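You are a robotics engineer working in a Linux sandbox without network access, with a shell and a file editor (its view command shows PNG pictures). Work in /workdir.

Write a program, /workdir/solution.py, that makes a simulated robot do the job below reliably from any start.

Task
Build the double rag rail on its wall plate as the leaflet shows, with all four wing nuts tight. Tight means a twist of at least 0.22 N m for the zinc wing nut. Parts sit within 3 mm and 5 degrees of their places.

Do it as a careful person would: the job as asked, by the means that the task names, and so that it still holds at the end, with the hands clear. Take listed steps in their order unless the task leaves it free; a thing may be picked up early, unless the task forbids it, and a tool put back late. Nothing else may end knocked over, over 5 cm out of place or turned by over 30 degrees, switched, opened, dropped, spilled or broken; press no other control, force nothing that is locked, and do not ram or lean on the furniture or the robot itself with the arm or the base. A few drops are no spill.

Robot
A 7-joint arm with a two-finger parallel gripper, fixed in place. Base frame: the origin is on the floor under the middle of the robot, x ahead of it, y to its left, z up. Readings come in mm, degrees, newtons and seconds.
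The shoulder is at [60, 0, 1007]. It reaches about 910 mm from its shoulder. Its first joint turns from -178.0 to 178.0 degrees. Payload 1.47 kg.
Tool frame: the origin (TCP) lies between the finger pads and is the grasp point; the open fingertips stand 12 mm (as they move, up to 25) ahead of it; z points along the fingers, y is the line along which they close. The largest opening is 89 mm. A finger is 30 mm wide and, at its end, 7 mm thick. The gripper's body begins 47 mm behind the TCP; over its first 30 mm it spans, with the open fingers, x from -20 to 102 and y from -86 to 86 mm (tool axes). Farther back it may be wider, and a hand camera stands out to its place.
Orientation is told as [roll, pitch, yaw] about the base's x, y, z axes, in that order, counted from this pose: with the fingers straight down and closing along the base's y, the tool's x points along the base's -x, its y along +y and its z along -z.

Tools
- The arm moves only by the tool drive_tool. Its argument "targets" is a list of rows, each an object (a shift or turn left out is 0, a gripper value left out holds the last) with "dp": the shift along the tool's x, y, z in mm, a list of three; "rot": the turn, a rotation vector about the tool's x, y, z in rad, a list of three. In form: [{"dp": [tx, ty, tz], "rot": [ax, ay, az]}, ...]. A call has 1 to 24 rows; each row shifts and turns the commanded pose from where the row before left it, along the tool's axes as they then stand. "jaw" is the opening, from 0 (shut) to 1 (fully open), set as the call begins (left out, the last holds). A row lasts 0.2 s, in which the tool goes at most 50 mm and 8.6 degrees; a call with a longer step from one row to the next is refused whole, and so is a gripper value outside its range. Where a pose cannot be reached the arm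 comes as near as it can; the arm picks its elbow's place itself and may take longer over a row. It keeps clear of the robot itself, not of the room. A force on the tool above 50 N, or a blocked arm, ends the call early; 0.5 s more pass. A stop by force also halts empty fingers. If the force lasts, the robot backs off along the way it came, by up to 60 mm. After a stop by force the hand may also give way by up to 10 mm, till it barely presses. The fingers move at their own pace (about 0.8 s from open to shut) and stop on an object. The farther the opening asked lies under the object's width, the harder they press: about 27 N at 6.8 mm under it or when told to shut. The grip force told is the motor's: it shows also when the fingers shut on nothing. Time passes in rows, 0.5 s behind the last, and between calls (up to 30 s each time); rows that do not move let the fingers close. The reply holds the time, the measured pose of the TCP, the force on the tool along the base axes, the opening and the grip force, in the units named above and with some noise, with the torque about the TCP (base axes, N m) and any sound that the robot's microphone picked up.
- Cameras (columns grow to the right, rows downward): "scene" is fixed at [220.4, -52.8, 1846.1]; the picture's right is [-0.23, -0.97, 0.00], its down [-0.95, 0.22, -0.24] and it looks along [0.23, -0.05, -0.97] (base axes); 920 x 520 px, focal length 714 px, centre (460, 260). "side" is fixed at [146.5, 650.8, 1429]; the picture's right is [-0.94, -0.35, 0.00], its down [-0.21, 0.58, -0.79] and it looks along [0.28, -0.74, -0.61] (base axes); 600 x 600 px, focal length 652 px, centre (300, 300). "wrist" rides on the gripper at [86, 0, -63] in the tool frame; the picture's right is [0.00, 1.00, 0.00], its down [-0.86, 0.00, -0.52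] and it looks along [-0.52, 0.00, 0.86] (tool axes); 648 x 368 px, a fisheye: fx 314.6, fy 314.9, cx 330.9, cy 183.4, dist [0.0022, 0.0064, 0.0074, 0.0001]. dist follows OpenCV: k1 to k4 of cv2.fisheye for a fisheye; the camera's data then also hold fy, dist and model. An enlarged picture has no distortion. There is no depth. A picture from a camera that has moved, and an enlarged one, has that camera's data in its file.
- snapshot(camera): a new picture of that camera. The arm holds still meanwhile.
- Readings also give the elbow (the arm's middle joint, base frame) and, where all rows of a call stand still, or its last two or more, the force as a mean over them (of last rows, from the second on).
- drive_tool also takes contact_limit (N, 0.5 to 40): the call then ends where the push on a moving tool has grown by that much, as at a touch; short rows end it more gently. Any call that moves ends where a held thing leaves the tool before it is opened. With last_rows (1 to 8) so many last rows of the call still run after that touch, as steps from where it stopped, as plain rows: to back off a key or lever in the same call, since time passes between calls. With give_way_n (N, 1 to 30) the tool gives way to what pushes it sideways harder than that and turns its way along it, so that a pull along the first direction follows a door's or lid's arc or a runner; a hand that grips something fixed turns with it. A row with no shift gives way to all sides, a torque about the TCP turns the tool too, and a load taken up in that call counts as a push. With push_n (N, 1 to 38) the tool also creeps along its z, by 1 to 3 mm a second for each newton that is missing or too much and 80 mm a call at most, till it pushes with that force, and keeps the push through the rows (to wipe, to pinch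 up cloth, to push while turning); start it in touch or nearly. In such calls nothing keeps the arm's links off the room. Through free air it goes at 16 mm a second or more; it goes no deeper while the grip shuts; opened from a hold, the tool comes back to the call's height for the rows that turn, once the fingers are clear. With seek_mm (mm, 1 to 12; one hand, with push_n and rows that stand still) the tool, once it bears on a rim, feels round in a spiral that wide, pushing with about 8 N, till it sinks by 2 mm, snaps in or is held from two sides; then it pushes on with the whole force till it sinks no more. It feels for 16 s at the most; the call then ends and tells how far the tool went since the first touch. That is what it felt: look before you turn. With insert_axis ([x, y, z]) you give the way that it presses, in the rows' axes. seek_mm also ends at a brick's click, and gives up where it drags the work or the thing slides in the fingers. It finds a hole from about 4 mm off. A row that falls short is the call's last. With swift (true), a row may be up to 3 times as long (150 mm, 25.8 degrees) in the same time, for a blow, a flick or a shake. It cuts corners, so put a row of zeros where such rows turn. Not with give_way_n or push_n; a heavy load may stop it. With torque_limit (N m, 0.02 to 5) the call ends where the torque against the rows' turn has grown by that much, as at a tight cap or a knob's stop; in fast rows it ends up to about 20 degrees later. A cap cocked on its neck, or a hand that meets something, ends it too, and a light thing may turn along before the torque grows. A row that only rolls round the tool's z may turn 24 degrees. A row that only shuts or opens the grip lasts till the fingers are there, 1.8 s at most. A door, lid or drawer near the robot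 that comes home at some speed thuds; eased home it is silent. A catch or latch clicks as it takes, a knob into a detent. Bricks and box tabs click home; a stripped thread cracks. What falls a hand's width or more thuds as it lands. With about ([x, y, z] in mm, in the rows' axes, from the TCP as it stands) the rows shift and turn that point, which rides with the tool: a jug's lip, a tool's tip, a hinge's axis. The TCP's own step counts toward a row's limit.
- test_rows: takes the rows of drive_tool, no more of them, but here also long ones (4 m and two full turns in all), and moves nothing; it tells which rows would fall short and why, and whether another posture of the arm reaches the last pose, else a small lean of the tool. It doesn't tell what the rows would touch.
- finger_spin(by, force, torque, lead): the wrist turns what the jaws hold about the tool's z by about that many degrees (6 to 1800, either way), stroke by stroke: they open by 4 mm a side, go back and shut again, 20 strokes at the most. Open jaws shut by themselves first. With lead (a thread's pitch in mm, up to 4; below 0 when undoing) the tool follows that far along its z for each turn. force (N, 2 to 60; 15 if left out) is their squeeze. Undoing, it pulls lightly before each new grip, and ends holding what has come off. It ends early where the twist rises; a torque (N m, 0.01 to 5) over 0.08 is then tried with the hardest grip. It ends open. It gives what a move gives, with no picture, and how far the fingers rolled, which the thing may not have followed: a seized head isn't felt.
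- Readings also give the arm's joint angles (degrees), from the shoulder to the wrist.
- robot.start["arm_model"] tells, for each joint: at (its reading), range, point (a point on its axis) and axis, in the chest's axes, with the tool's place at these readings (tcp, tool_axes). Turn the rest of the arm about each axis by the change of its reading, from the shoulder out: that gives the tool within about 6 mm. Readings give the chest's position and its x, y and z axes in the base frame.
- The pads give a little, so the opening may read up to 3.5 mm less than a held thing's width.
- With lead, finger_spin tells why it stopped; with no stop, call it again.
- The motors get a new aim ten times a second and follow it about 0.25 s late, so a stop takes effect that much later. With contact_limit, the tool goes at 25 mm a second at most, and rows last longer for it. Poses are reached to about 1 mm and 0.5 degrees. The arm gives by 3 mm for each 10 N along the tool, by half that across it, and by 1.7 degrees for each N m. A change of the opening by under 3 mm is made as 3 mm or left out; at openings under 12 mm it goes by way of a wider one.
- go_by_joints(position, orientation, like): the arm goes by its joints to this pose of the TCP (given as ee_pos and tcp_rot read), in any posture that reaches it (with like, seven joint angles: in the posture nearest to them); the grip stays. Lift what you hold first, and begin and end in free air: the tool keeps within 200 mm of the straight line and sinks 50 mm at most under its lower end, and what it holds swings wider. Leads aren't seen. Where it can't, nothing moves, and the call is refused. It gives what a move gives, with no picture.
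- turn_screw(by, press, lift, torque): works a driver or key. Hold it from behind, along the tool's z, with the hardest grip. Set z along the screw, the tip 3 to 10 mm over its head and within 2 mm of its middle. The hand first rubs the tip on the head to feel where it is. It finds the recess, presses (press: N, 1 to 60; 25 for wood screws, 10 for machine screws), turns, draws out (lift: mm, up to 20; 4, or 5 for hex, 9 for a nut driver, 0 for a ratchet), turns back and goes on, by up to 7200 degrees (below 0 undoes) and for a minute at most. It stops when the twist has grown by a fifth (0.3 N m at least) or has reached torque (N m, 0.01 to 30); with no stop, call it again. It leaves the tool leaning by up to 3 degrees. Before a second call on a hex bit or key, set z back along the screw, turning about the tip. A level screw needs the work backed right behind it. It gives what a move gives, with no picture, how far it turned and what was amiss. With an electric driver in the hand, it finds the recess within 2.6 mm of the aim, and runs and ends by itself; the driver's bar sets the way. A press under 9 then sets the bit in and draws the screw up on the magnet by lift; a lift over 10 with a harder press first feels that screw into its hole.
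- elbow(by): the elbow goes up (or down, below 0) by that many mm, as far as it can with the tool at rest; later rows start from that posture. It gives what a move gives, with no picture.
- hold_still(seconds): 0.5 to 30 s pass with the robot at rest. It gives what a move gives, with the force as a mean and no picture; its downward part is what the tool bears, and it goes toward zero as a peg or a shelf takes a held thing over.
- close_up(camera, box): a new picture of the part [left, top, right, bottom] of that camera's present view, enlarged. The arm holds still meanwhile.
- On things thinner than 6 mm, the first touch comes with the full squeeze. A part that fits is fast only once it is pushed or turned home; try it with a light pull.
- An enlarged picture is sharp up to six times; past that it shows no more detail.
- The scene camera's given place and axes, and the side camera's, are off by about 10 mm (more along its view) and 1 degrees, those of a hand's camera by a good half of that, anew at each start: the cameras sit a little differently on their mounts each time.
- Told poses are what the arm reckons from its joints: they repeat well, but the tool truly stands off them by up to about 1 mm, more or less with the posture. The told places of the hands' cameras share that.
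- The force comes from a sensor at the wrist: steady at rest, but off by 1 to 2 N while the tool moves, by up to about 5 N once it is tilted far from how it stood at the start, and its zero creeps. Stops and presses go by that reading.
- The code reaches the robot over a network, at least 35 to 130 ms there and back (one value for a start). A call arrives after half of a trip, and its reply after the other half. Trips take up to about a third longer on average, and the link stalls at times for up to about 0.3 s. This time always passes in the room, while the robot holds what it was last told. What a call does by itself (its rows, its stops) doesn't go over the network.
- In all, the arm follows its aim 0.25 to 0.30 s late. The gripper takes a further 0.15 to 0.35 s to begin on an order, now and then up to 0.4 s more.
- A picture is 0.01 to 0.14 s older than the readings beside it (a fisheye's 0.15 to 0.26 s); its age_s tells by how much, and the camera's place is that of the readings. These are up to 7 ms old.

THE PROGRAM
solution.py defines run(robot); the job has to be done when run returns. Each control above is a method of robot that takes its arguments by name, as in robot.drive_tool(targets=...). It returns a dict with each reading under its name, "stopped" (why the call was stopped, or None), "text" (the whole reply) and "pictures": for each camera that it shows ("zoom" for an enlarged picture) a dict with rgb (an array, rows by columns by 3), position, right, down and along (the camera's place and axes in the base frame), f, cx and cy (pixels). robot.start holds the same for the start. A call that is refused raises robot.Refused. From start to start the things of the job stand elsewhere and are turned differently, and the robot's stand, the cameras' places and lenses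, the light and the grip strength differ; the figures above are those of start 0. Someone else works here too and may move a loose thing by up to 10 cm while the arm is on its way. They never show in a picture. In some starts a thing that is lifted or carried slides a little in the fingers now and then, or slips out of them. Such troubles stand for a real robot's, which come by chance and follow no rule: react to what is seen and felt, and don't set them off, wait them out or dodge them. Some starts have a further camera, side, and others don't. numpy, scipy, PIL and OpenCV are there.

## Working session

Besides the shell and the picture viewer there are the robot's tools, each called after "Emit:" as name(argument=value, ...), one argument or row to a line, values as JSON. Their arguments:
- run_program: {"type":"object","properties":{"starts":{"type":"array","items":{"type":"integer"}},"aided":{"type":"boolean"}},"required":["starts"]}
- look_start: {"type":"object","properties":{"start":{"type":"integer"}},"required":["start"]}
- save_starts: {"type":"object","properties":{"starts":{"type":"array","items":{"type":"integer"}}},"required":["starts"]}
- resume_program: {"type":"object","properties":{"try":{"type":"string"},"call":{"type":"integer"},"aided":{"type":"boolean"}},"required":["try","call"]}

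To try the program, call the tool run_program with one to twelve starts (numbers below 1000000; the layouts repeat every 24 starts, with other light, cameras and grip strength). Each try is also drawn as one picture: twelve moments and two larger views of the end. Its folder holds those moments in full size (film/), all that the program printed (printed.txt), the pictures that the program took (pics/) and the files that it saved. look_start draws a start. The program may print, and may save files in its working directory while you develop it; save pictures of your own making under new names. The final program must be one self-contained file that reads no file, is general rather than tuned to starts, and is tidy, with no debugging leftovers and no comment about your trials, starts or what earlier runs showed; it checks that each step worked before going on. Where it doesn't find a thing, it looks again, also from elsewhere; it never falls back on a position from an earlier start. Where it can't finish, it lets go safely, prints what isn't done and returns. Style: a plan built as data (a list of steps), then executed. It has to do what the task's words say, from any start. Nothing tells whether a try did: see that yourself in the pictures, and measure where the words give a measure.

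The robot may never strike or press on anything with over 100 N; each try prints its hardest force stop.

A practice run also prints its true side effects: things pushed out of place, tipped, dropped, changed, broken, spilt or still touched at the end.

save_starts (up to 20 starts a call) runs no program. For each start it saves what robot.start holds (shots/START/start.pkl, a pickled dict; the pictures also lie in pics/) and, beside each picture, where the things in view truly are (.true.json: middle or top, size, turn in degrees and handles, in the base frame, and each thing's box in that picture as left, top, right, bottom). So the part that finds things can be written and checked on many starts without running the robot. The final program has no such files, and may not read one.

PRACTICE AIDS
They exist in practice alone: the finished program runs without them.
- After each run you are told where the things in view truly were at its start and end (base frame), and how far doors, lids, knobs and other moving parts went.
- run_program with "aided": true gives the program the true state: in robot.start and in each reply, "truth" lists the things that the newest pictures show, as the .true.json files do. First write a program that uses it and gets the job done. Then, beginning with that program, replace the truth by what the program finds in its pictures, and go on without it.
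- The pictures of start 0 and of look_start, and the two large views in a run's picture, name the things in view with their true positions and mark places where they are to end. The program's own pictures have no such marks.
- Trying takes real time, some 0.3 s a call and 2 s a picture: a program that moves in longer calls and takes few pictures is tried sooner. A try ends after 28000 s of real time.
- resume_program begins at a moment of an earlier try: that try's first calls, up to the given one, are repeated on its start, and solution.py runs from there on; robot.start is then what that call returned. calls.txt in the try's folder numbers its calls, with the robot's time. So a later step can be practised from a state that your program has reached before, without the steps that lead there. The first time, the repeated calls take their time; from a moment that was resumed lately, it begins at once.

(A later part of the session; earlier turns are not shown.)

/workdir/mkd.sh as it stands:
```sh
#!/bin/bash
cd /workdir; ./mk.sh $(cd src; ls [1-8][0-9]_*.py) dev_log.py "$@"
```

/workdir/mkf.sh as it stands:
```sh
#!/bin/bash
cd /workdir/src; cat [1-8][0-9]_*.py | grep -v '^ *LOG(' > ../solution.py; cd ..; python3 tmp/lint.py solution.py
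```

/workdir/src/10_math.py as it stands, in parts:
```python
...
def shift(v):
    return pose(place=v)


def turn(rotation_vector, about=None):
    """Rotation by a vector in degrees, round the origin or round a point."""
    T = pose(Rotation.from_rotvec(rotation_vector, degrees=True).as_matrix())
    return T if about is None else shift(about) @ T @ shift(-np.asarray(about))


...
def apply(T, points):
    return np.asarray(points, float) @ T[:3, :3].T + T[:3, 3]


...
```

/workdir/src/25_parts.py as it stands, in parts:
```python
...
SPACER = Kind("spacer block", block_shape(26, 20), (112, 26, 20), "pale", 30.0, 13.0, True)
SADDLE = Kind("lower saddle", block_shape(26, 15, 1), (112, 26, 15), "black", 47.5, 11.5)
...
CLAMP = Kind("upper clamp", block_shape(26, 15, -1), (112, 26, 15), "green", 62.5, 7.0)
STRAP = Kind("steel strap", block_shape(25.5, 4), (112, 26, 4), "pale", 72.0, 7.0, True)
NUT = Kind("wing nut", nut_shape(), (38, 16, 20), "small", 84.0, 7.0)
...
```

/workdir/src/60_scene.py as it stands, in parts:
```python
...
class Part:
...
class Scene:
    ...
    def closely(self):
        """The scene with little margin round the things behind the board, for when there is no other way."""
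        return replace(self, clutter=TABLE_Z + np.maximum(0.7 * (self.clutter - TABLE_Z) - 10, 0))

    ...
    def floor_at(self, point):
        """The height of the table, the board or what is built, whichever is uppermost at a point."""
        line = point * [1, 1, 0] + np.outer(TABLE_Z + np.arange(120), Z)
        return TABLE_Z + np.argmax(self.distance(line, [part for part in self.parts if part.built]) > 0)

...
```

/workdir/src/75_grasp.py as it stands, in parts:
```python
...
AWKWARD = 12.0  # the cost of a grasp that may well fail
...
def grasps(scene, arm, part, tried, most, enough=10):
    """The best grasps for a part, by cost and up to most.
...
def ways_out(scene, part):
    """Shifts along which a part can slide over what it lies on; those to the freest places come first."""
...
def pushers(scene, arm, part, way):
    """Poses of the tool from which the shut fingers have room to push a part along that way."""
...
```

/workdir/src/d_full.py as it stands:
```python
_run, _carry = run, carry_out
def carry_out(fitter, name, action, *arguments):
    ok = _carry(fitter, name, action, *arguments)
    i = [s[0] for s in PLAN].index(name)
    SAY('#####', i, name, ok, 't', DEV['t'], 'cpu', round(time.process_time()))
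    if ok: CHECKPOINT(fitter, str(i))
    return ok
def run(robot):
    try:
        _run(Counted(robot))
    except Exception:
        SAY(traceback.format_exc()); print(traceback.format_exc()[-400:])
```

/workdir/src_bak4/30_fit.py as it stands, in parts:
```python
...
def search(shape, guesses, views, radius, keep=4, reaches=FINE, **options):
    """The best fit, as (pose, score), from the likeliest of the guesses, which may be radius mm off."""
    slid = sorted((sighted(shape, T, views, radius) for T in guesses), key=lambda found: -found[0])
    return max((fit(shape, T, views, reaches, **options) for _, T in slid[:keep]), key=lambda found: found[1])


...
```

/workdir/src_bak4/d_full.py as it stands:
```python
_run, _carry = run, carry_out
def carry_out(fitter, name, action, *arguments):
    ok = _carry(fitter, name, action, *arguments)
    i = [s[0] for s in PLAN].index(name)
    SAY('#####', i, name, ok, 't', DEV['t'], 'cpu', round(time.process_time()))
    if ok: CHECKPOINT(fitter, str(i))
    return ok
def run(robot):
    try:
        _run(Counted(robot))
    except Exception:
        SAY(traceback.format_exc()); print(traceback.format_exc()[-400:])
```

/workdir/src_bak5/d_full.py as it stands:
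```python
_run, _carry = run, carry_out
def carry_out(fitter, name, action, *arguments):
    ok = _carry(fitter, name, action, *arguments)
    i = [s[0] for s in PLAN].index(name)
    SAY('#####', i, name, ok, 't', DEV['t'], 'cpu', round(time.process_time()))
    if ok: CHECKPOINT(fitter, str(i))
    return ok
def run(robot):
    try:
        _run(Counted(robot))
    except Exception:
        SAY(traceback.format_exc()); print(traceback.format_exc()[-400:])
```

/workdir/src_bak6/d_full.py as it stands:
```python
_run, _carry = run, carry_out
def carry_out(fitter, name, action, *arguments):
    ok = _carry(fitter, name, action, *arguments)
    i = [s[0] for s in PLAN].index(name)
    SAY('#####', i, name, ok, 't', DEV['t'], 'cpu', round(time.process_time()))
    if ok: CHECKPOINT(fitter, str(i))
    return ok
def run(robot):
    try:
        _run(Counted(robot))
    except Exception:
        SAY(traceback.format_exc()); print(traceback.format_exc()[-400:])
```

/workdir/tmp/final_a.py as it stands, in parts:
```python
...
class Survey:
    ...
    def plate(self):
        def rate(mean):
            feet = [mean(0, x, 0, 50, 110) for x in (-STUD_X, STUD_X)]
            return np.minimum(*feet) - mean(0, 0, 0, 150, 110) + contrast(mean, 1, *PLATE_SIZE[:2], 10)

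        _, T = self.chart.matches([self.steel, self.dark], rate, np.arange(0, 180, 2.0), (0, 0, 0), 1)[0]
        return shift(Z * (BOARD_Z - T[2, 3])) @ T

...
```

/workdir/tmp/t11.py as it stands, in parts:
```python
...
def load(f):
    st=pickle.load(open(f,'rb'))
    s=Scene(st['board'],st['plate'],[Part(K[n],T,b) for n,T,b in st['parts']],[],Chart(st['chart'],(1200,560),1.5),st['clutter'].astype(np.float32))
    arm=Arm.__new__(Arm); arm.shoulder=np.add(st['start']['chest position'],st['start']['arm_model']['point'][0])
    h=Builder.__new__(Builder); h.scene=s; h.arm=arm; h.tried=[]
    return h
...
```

```bash
cd /workdir && cut -c1-170 runs/044_start219/log.txt
```

```text
  1 c281 t390 cap unmoved 0.13 vis 0.86 0.87 [83.2 -0.1  1. ] [0. 0. 0.]
seat None
  2 c282 t390 berth [395.   9. 777.   1.  -0. -99.] 0.00 [450.  -18.1 760. ] [ 0.  -0.  89.9]
   call 286 drive_tool {'contact_limit': np.float64(3.095322625702042)} t: 397.9 | ee_pos: [451.0, 64.1, 777.3] | tcp_rot: [-0.2, -0.8, 89.8] | contact_force: [-0.2, -0.3
   call 287 drive_tool {'contact_limit': np.float64(3.095322625702042)} t: 399.0 | ee_pos: [450.6, 64.8, 777.2] | tcp_rot: [0.0, -1.2, 89.9] | contact_force: [-0.5, -0.4,
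  3 c287 t399 short  0.20 [450.5 -18.  760. ] [ 0.1 -0.1 89.9]
  4 c297 t408 examine rail bar 0.67 [450.6 -18.8 760.6] [ 0.2 -0.2 89.6]
  5 c298 t408 grasp open 28 width 16 bite 9.0 polar [391.  -3. 779.   0.   0. -88.] 0.00 [-0.   0.  18.1] [  0.  180.    0.1]
  6 c303 t416 hover rail bar 0.78 [450.8 -17.8 759.8] [-0.3  0.2 89.6] moved [ 0.2  1.1 -0.8] [-0.5  0.   0. ]
  7 c307 t424 shut width 16.1 force 27.7 [0.3, -0.5, 0.4] 0.00 [ 0.8 -0.5 17.1] [  0.1 180.   -0.3]
  8 c311 t429 cap unmoved 0.90 vis 0.72 0.90 [-1.8  0.   2. ] [0. 0. 0.]
  9 c315 t432 cap unmoved 0.88 vis 0.73 0.88 [-2.6  0.   2.3] [0. 0. 0.]
 10 c316 t432 plate  0.71 [562.9 -19.9 749.2] [ -0.1   0.  -90.4] moved [-0.2 -0.2 -0.1] [ 0.1  0.  -0. ]
 11 c322 t439 entered [0.3, -0.3, -1.1] 0.00 [ -0.2   0.4 -36.9] [ 0.1 -0.   0.1]
 12 c323 t442 seated h 0.0 [0.1, -0.9, 2.6] 0.00 [-0.  -0.3 -1.6] [ 0.2 -0.3  0.1]
 13 c330 t450 plate  0.73 [561.9 -20.2 749.2] [ -0.2  -0.  -90.4] moved [-1.  -0.3 -0.1] [-0.  0.  0.]
 14 c335 t454 plate  0.71 [563.2 -19.6 748.9] [ -0.    0.  -90.4] moved [ 1.3  0.5 -0.2] [ 0.1 -0.1 -0.1]
 15 c336 t454 bar shade 0.35 0.44 [ 0.3 -0.6 -0.1] [0. 0. 0.]
##### 6 lay in the far rail bar True t 453.7 cpu 3
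== checkpoint 6 call 336
 16 c337 t454 grasp open 28 width 16 bite 7.5 polar [296. -17. 776.   2.   0. -82.] 0.00 [-0.   0.  19.6] [  0. 180.   0.]
 17 c342 t462 hover rail bar 0.78 [344.1 -84.7 755.8] [ 1.2 -1.4 81.2] moved [ 0.4  1.4 -0.3] [-0.4  0.1 -0. ]
 18 c346 t470 shut width 16.1 force 27.8 [0.2, -0.7, 0.4] 0.00 [ 1.3 -0.3 18.9] [ -0.2 179.9   0. ]
 19 c350 t475 cap unmoved 0.91 vis 0.81 0.91 [-2.  -0.1  1.4] [0. 0. 0.]
 20 c354 t478 cap unmoved 0.85 vis 0.81 0.85 [-3.  -0.   1.8] [0. 0. 0.]
 21 c355 t478 plate  0.74 [562.9 -19.6 749.1] [ -0.1   0.1 -90.4] moved [-0.3  0.   0.2] [0. 0. 0.]
 22 c363 t487 entered [0.5, -0.5, -0.7] 0.00 [  0.4  -0.2 -36.8] [-0.1 -0.  -0.2]
 23 c364 t491 seated h 0.0 [-0.3, -0.4, 2.6] 0.00 [-0.  -0.6 -1.2] [-0.  -0.  -0.2]
 24 c371 t499 plate  0.86 [561.6 -20.3 748.9] [ -0.1   0.  -90.5] moved [-1.3 -0.7 -0.1] [-0.1 -0.  -0. ]
 25 c376 t503 plate  0.78 [562.5 -19.4 749.1] [  0.    0.1 -90.2] moved [0.9 0.9 0.1] [ 0.2 -0.   0.2]
 26 c377 t503 bar shade 0.34 0.43 [ 0.2  0.7 -0. ] [0. 0. 0.]
##### 7 lay in the near rail bar True t 502.9 cpu 5
== checkpoint 7 call 377
 27 c378 t503 grasp open 38 width 26 bite 7.0 polar [584. -30. 782.  -0.  -0.  29.] 0.00 [ 0.   0.  25.3] [-180.   -0.    0.]
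 28 c382 t508 hover upper clamp 0.82 [ 567.  -291.5  756.6] [ 0.  -0.2 -0.3] moved [ 0.4 -0.2 -0.1] [ 0.6 -0.2  0.1]
 29 c386 t516 shut width 25.9 force 27.6 [0.4, -0.5, 0.4] 0.00 [-0.5  0.  25.3] [-179.4   -0.2    0.2]
 30 c390 t521 held upper clamp 0.77 [-1.3 -0.1 25.9] [-179.3   -0.2   -0.6] moved [-0.8 -0.1  0.6] [ 0.1 -0.5  0. ]
 31 c391 t521 berth [586. -30. 783.  -0.  -1.  30.] 0.00 [ 567.  -291.5  756.6] [ 0.  -0.2 -0.3]
   call 395 drive_tool {'contact_limit': np.float64(3.077265183919116)} t: 528.0 | ee_pos: [568.7, -291.4, 782.2] | tcp_rot: [0.8, 0.7, 179.8] | contact_force: [0.2, -0.6
   call 396 drive_tool {'contact_limit': np.float64(3.077265183919116)} t: 529.5 | ee_pos: [568.6, -291.3, 781.9] | tcp_rot: [0.7, 0.3, 179.8] | contact_force: [0.2, -0.4
 32 c396 t530 short  -0.63 [ 567.5 -291.5  756. ] [-0.   0.1 -0.3]
 33 c406 t539 examine upper clamp 0.74 [ 568.  -291.2  756.6] [-0.1 -0.1 -0.3]
 34 c407 t539 grasp open 49 width 37 bite 7.0 polar [ 639.  -38.  776.    0.   -0. -125.] 0.00 [-4.5  0.  19.1] [69.2 69.1 69.5]
 35 c411 t547 hover wing nut 0.61 [ 568.6 -392.8  757.1] [-60.3 -81.1  81. ] moved [1.3 0.  0.1] [ 0.4  0.6 -0.2]
 36 c415 t555 shut width 37.9 force 28.3 [0.6, -0.6, 0.3] 0.00 [-4.4  0.1 18.9] [69.1 70.1 69. ]
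 37 c419 t560 held wing nut 0.62 [-4.2 -0.1 18.6] [69.2 69.7 69.4] moved [ 0.2 -0.2 -0.3] [ 0.4 -0.3 -0. ]
 38 c420 t560 berth [ 640.  -38.  776.    0.    0. -125.] 0.00 [ 568.6 -392.8  757.1] [-60.3 -81.1  81. ]
   call 424 drive_tool {'contact_limit': np.float64(3.032464990974631)} t: 567.2 | ee_pos: [564.7, -394.2, 775.9] | tcp_rot: [0.5, -0.1, 16.7] | contact_force: [0.7, -0.6
   call 425 drive_tool {'contact_limit': np.float64(3.032464990974631)} t: 568.5 | ee_pos: [564.6, -394.1, 775.9] | tcp_rot: [0.5, 0.0, 16.7] | contact_force: [0.6, -0.5,
 39 c425 t568 short  0.26 [ 568.6 -392.8  757.3] [-60.2 -81.2  80.9]
 40 c435 t580 examine wing nut 0.44 [ 567.3 -390.   756.9] [ 66.7 -66.7 -42.9]
```

```bash
cd /workdir && ./mkd.sh d_full.py && cat > tmp/t14.py <<'E'
import sys; sys.path.insert(0,'/workdir/tmp')
from t11 import *
def rest(h,kind,att,x,y,yaw):
    s=h.scene
    T=s.board@shift([x,y,0])@turn(Z*yaw)@att
    skin=apply(T,kind.skin)
    floor=max(s.floor_at(p) for p in skin[::max(1,len(skin)//25)])
    return shift(Z*(floor-skin[:,2].min()))@T
def verdict(h,part):
    s=h.scene; s.parts.append(part)
    try:
        g=grasps(s,h.arm,part,[],AWKWARD,1)
        if g: return f'G{g[0].cost:.0f}/b{g[0].bite}'
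        g=grasps(s.closely(),h.arm,part,[],math.inf,1)
        if g: return f'g{g[0].cost:.0f}'
        for way in ways_out(s.closely(),part)[:30]:
            if list(itertools.islice(pushers(s.closely(),h.arm,part,way),1)): return 'push'
        return 'NONE'
    finally: s.parts.remove(part)
if __name__=='__main__':
  half=int(sys.argv[1])
  cases=[(STRAP,9,[('flat',np.eye(4)),('edge',turn(X*90))]),(CLAMP,7,[('up',np.eye(4)),('side',turn(X*90)),('down',turn(X*180)),('end',turn(Y*90))])] if half else [(SADDLE,3,[('side',turn(X*90)),('down',turn(X*180)),('end',turn(Y*90))]),(SPACER,1,[('side',turn(X*90)),('end',turn(Y*90))])]
  for kind,tag,atts in cases:
    h=load(f'/workdir/runs/043_start219/state_{tag}.pkl')
    h.scene.parts=[p for p in h.scene.parts if p.built]
    for name,att in atts:
        out=[]
        for x,y,yaw in ((0,-80,0),(-250,60,30),(250,0,100),(0,-165,0),(430,0,80),(0,10,0),(0,60,0)):
            t=time.time()
            out.append(verdict(h,Part(kind,rest(h,kind,att,x,y,yaw))))
        print(kind.name,name,out,flush=True)
E
(OMP_NUM_THREADS=1 timeout 560 python3 tmp/t14.py 0 > tmp/o0.txt 2>&1 &  OMP_NUM_THREADS=1 timeout 560 python3 tmp/t14.py 1 > tmp/o1.txt 2>&1; wait); cat tmp/o0.txt tmp/o1.txt; grep -h "grasp" -A1 runs/03[4-9]*/log.txt | grep -B1 "hover steel strap" | grep -o "bite [0-9.]*" | sort | uniq -c
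```

```text
lower saddle side ['G3/b11.5', 'G3/b11.5', 'G3/b11.5', 'G3/b11.5', 'G3/b11.5', 'G3/b11.5', 'G3/b6.25']
lower saddle down ['G8/b11.5', 'G8/b11.5', 'G8/b11.5', 'G9/b7.0', 'G8/b11.5', 'G8/b11.5', 'NONE']
lower saddle end ['G8/b11.5', 'G8/b11.5', 'G6/b8.5', 'G8/b11.5', 'G5/b11.5', 'G9/b11.5', 'G9/b11.5']
spacer block side ['G3/b13.0', 'G3/b13.0', 'G3/b13.0', 'G3/b13.0', 'G3/b13.0', 'G3/b13.0', 'G3/b13.0']
spacer block end ['G1/b13.0', 'G0/b13.0', 'G6/b13.0', 'G1/b13.0', 'G5/b13.0', 'G1/b13.0', 'G1/b13.0']
steel strap flat ['G1/b4.0', 'G1/b4.0', 'G2/b4.0', 'NONE', 'G1/b4.0', 'NONE', 'NONE']
steel strap edge ['G2/b7.0', 'G2/b7.0', 'G2/b7.0', 'G2/b7.0', 'G2/b7.0', 'G2/b7.0', 'NONE']
upper clamp up ['G0/b7.0', 'G0/b7.0', 'G0/b7.0', 'G0/b6.25', 'G0/b7.0', 'NONE', 'NONE']
upper clamp side ['G2/b7.0', 'G2/b7.0', 'G2/b7.0', 'G2/b7.0', 'G2/b7.0', 'G5/b5.5', 'NONE']
upper clamp down ['G8/b7.0', 'G8/b7.0', 'G8/b7.0', 'G8/b7.0', 'G8/b7.0', 'NONE', 'NONE']
upper clamp end ['G8/b7.0', 'G8/b7.0', 'G5/b7.0', 'G8/b7.0', 'G4/b7.0', 'G9/b7.0', 'G8/b6.25']
      2 bite 4.0
     89 bite 7.0
```

```bash
cd /workdir && grep -h "grasp.*bite 4.0" -B2 -A8 runs/03[4-9]*/log.txt | grep -B3 -A7 "hover steel strap" | cut -c1-170; cat > tmp/t15.py <<'E'
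import sys; sys.path.insert(0,'/workdir/tmp')
from t14 import *
h=load('/workdir/runs/043_start219/state_9.pkl'); s=h.scene
s.parts=[p for p in s.parts if p.built]
for dz in (-0.3,0,0.3,0.6):
    print('strap flat',dz,[verdict(h,Part(STRAP,s.board@shift([x,y,z+2+dz])@turn(Z*yaw))) for x,y,z,yaw in ((0,-80,0,0),(-250,60,0,30),(430,0,-9,80))],flush=True)
for kind in (STRAP,CLAMP):
    print(kind.name,'on bars',[verdict(h,Part(kind,s.plate@shift([x,y,63+kind.size[2]/2])@turn(Z*yaw))) for x,y,yaw in ((0,0,90),(55,0,90),(75,5,90),(30,10,60),(0,0,30))],flush=True)
E
OMP_NUM_THREADS=1 timeout 560 python3 tmp/t15.py
```

```text
##### 10 put on the left steel strap True t 712.4 cpu 61
== checkpoint 10 call 552
114 c553 t712 grasp open 34 width 26 bite 4.0 polar [642. -64. 771.  27. -14.  65.] 0.00 [12.1  0.  39.4] [-173.9   -0.   -46.6]
115 c557 t723 hover steel strap 0.71 [ 376.7 -574.9  742.5] [-1.7  1.2  1.2] moved [-0.1  0.3 -0.1] [ 0.   1.5 -0. ]
116 c563 t733 shut width 26.0 force 28.4 [-0.5, 0.9, 3.1] 0.00 [11.7  0.6 38.1] [173.1  -0.   48.3]
117 c567 t738 held steel strap 0.77 [11.2  0.2 39.4] [-172.8   -1.3  -47.3] moved [-0.5 -0.3  1.2] [0.9 0.6 1.1]
118 c571 t743 held steel strap 0.81 [11.2  0.2 39.4] [-172.5   -1.4  -47.4] moved [-0.  0.  0.] [ 0.2 -0.1  0.1]
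119 c572 t743 plate  0.83 [ 510.4 -170.3  749.5] [  0.1  -0.1 -90. ] moved [-0.  -0.   0.1] [ 0.  -0.  -0.1]
120 c580 t752 entered [0.6, -0.1, -1.1] 0.00 [ 5.7  0.7 -9. ] [-0.4  0.1  0.3]
121 c581 t754 seated h 0.0 [0.0, 0.3, 1.3] 0.00 [ 0.5  0.4 -0.2] [-0.4  0.1  0.3]
122 c586 t759 check steel strap 0.89 [ 0.3 -0.6 -0.7] [ 0.2 -0.4 -0.3]
--
115 c517 t710 plate  0.76 [ 456.8 -194.6  749.1] [  0.1  -0.2 -92.9] moved [-0.1  0.   0.2] [-0.   0.  -0.1]
116 c525 t722 examine steel strap 0.79 [347.4 214.6 751.8] [ 1.4 -0.6 -2.3]
117 c526 t722 grasp open 34 width 26 bite 4.0 polar [377.  34. 779.  13.  15. -37.] 0.00 [-13.2   0.   33.4] [177.3   0.  -31.3]
118 c530 t729 hover steel strap 0.70 [348.3 214.  751.7] [ 0.3 -0.6 -2.5] moved [ 0.9 -0.5 -0.2] [-1.1 -0.1 -0.2]
119 c538 t742 shut width 25.9 force 27.8 [-0.8, -2.7, 6.2] 0.00 [-13.3  -0.2  32.7] [176.1   0.5 -31.1]
120 c542 t747 held steel strap 0.72 [-13.9  -0.6  33.8] [175.9   1.8 -30.9] moved [-0.6 -0.4  1.1] [-0.1 -0.1  0.9]
121 c546 t753 held steel strap 0.74 [-13.3  -0.6  33.5] [176.    1.9 -30.8] moved [ 0.6  0.  -0.3] [ 0.2 -0.1 -0. ]
122 c547 t753 plate  0.70 [ 456.2 -194.8  748.7] [  0.   -0.2 -92.8] moved [-0.6 -0.1 -0.3] [-0.  0.  0.]
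123 c553 t761 entered [-0.6, 0.0, 0.1] 0.00 [ -3.8  -0.4 -10.6] [ 0.1  0.  -0.1]
124 c554 t764 seated h 1.0 [-0.9, 0.0, 2.9] 0.00 [-0.1  0.3 -1.4] [ 0.1  0.  -0.1]
125 c559 t768 check steel strap 0.74 [-1.  -0.1  0.3] [ 0.4  0.2 -0.1]
strap flat -0.3 ['G3/b4.0', 'G3/b4.0', 'G3/b4.0']
strap flat 0 ['G2/b4.0', 'G2/b4.0', 'G2/b4.0']
strap flat 0.3 ['G2/b4.0', 'G2/b4.0', 'G2/b4.0']
strap flat 0.6 ['G1/b4.0', 'G1/b4.0', 'G1/b4.0']
steel strap on bars ['G1/b7.0', 'G1/b7.0', 'push', 'G1/b4.0', 'G1/b7.0']
upper clamp on bars ['G0/b7.0', 'G0/b7.0', 'G0/b7.0', 'G0/b7.0', 'G0/b7.0']
```

```bash
cd /workdir && python3 - <<'E'
import re,glob,numpy as np
tot=0
for f in sorted(glob.glob('runs/03[3-9]*/log.txt')+glob.glob('runs/043*/log.txt')):
    plate=None; last=None
    for l in open(f):
        if re.search(r'!!!.*wing nut.*(slipped|left the tool)',l): tot+=1
        m=re.search(r' plate  [\d.]+ \[([^\]]*)\] \[([^\]]*)\]',l)
        if m: plate=(np.array(m[1].split(),float),np.array(m[2].split(),float)[2])
        m=re.search(r'examine wing nut ([\d.]+) \[([^\]]*)\]',l)
        if m and plate and float(m[1])>0.4:
            p=np.array(m[2].split(),float); a=np.radians(plate[1]); d=p-plate[0]
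            loc=np.array([np.cos(a)*d[0]+np.sin(a)*d[1],-np.sin(a)*d[0]+np.cos(a)*d[1],d[2]]).round()
            if abs(loc[0])<175 and abs(loc[1])<88 and (last is None or np.abs(loc-last).max()>3): print(f.split('/')[1],loc); last=loc
print('nut slips',tot)
E
cat > tmp/t16.py <<'E'
import sys; sys.path.insert(0,'/workdir/tmp')
from t14 import *
h=load('/workdir/runs/043_start219/state_13.pkl'); s=h.scene
s.parts=[p for p in s.parts if p.built]
half=int(sys.argv[1])
for x,y in [(0,-62),(0,-50),(0,-40),(0,-28),(55,-45),(0,0),(0,40),(0,52),(0,85),(55,50),(0,-82),(175,0)][half::2]:
    out=[]
    for yaw in (10,70):
        T=s.plate@shift([x,y,0])@turn(Z*yaw)@turn(X*121)
        skin=apply(T,NUT.skin); floor=s.plate[2,3]+(18 if abs(y)<67 and abs(x)<155 else 0)
        out.append(verdict(h,Part(NUT,shift(Z*(floor-skin[:,2].min()))@T)))
    print(x,y,out,flush=True)
E
(OMP_NUM_THREADS=1 timeout 550 python3 tmp/t16.py 0 > tmp/o0.txt 2>&1 &  OMP_NUM_THREADS=1 timeout 550 python3 tmp/t16.py 1 > tmp/o1.txt 2>&1; wait); cat tmp/o0.txt tmp/o1.txt
```

```text
034_start1 [18. 11. 33.]
nut slips 26
0 -62 ['G5/b5.5', 'G7/b2.5']
0 -40 ['G5/b5.5', 'g22']
55 -45 ['NONE', 'NONE']
0 40 ['g18', 'g22']
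0 85 ['G8/b5.5', 'g22']
0 -82 ['G5/b5.5', 'g22']
0 -50 ['G5/b5.5', 'g22']
0 -28 ['NONE', 'G8/b4.0']
0 0 ['NONE', 'NONE']
0 52 ['G5/b6.25', 'g22']
55 50 ['g19', 'g22']
175 0 ['g22', 'G5/b5.5']
```

```bash
cd /workdir && ./mkf.sh && grep -c -E "LOG\(|DEV\[|pickle|traceback" solution.py; python3 -c "import solution" && diff tmp/final_v1.py solution.py; cp solution.py tmp/final_v2.py
```

```text
lines 2207 False
0
210c210,211
< BOARD_RESTS = ([((x, y, 2.5), (11, 5, 5)) for x in (-137, 137) for y in (-121, -99, -63, -41)]
---
> BAR_RESTS_Y = (-52, -110)
> BOARD_RESTS = ([((x, y + side, 2.5), (11, 5, 5)) for x in (-137, 137) for y in BAR_RESTS_Y for side in (-11, 11)]
1492a1494
>     If nothing else will do, it is let go just as it is held.
1510c1512
<             if fall < 3.5:
---
>             if fall < 3.5 or top is back:
1657a1660
>             part.pose = arm.pose @ self.grip
1740a1744,1754
>     def bar_berths(self):
>         """Poses of the tool that lay the held bar into one of its rests; on the bare board it would roll."""
>         arm, options = self.arm, []
>         space = box_points([-148, -8, 2], [148, 8, 2], 8)
>         for x, y, yaw in itertools.product(range(-120, 121, 30), BAR_RESTS_Y, (0, 180)):
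>             rest = self.scene.board @ shift([x, y, BAR.size[2] / 2]) @ turn(Z * yaw)
>             tool = rest @ inv(self.grip)
>             if self.scene.distance(apply(rest, space), self.scene.parts).min() > 7.5:
>                 options.append((arm.strain(tool) + abs(x) / 60 + abs(arm.polar(tool)[5]) / 300, tool))
>         return cheapest(options)
> 
1742,1745c1756,1763
<         """Sets the held part down on a free place of the board, and returns it."""
<         roomy = (T for T in self.berths() if self.scene.room(
<             [T, T @ shift(-Z * 30), shift(Z * 30) @ T, shift(Z * 70) @ T], self.arm.opening + 10) >= -0.1)
<         for T in itertools.islice(roomy, 40):
---
>         """Sets the held part down on a free place of the board, or else where it was taken from, and returns it."""
>         def roomy(T):
>             way = [T, T @ shift(-Z * 30), shift(Z * 30) @ T, shift(Z * 70) @ T]
>             return self.scene.room(way, self.arm.opening + 10) >= -0.1
> 
>         free = self.bar_berths() if self.held.kind is BAR else self.berths()
>         back = [shift(Z * height) @ self.held.pose @ inv(self.grip) for height in range(0, 21, 4)]
>         for T in itertools.chain(itertools.islice(filter(roomy, free), 40), filter(roomy, back)):
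```

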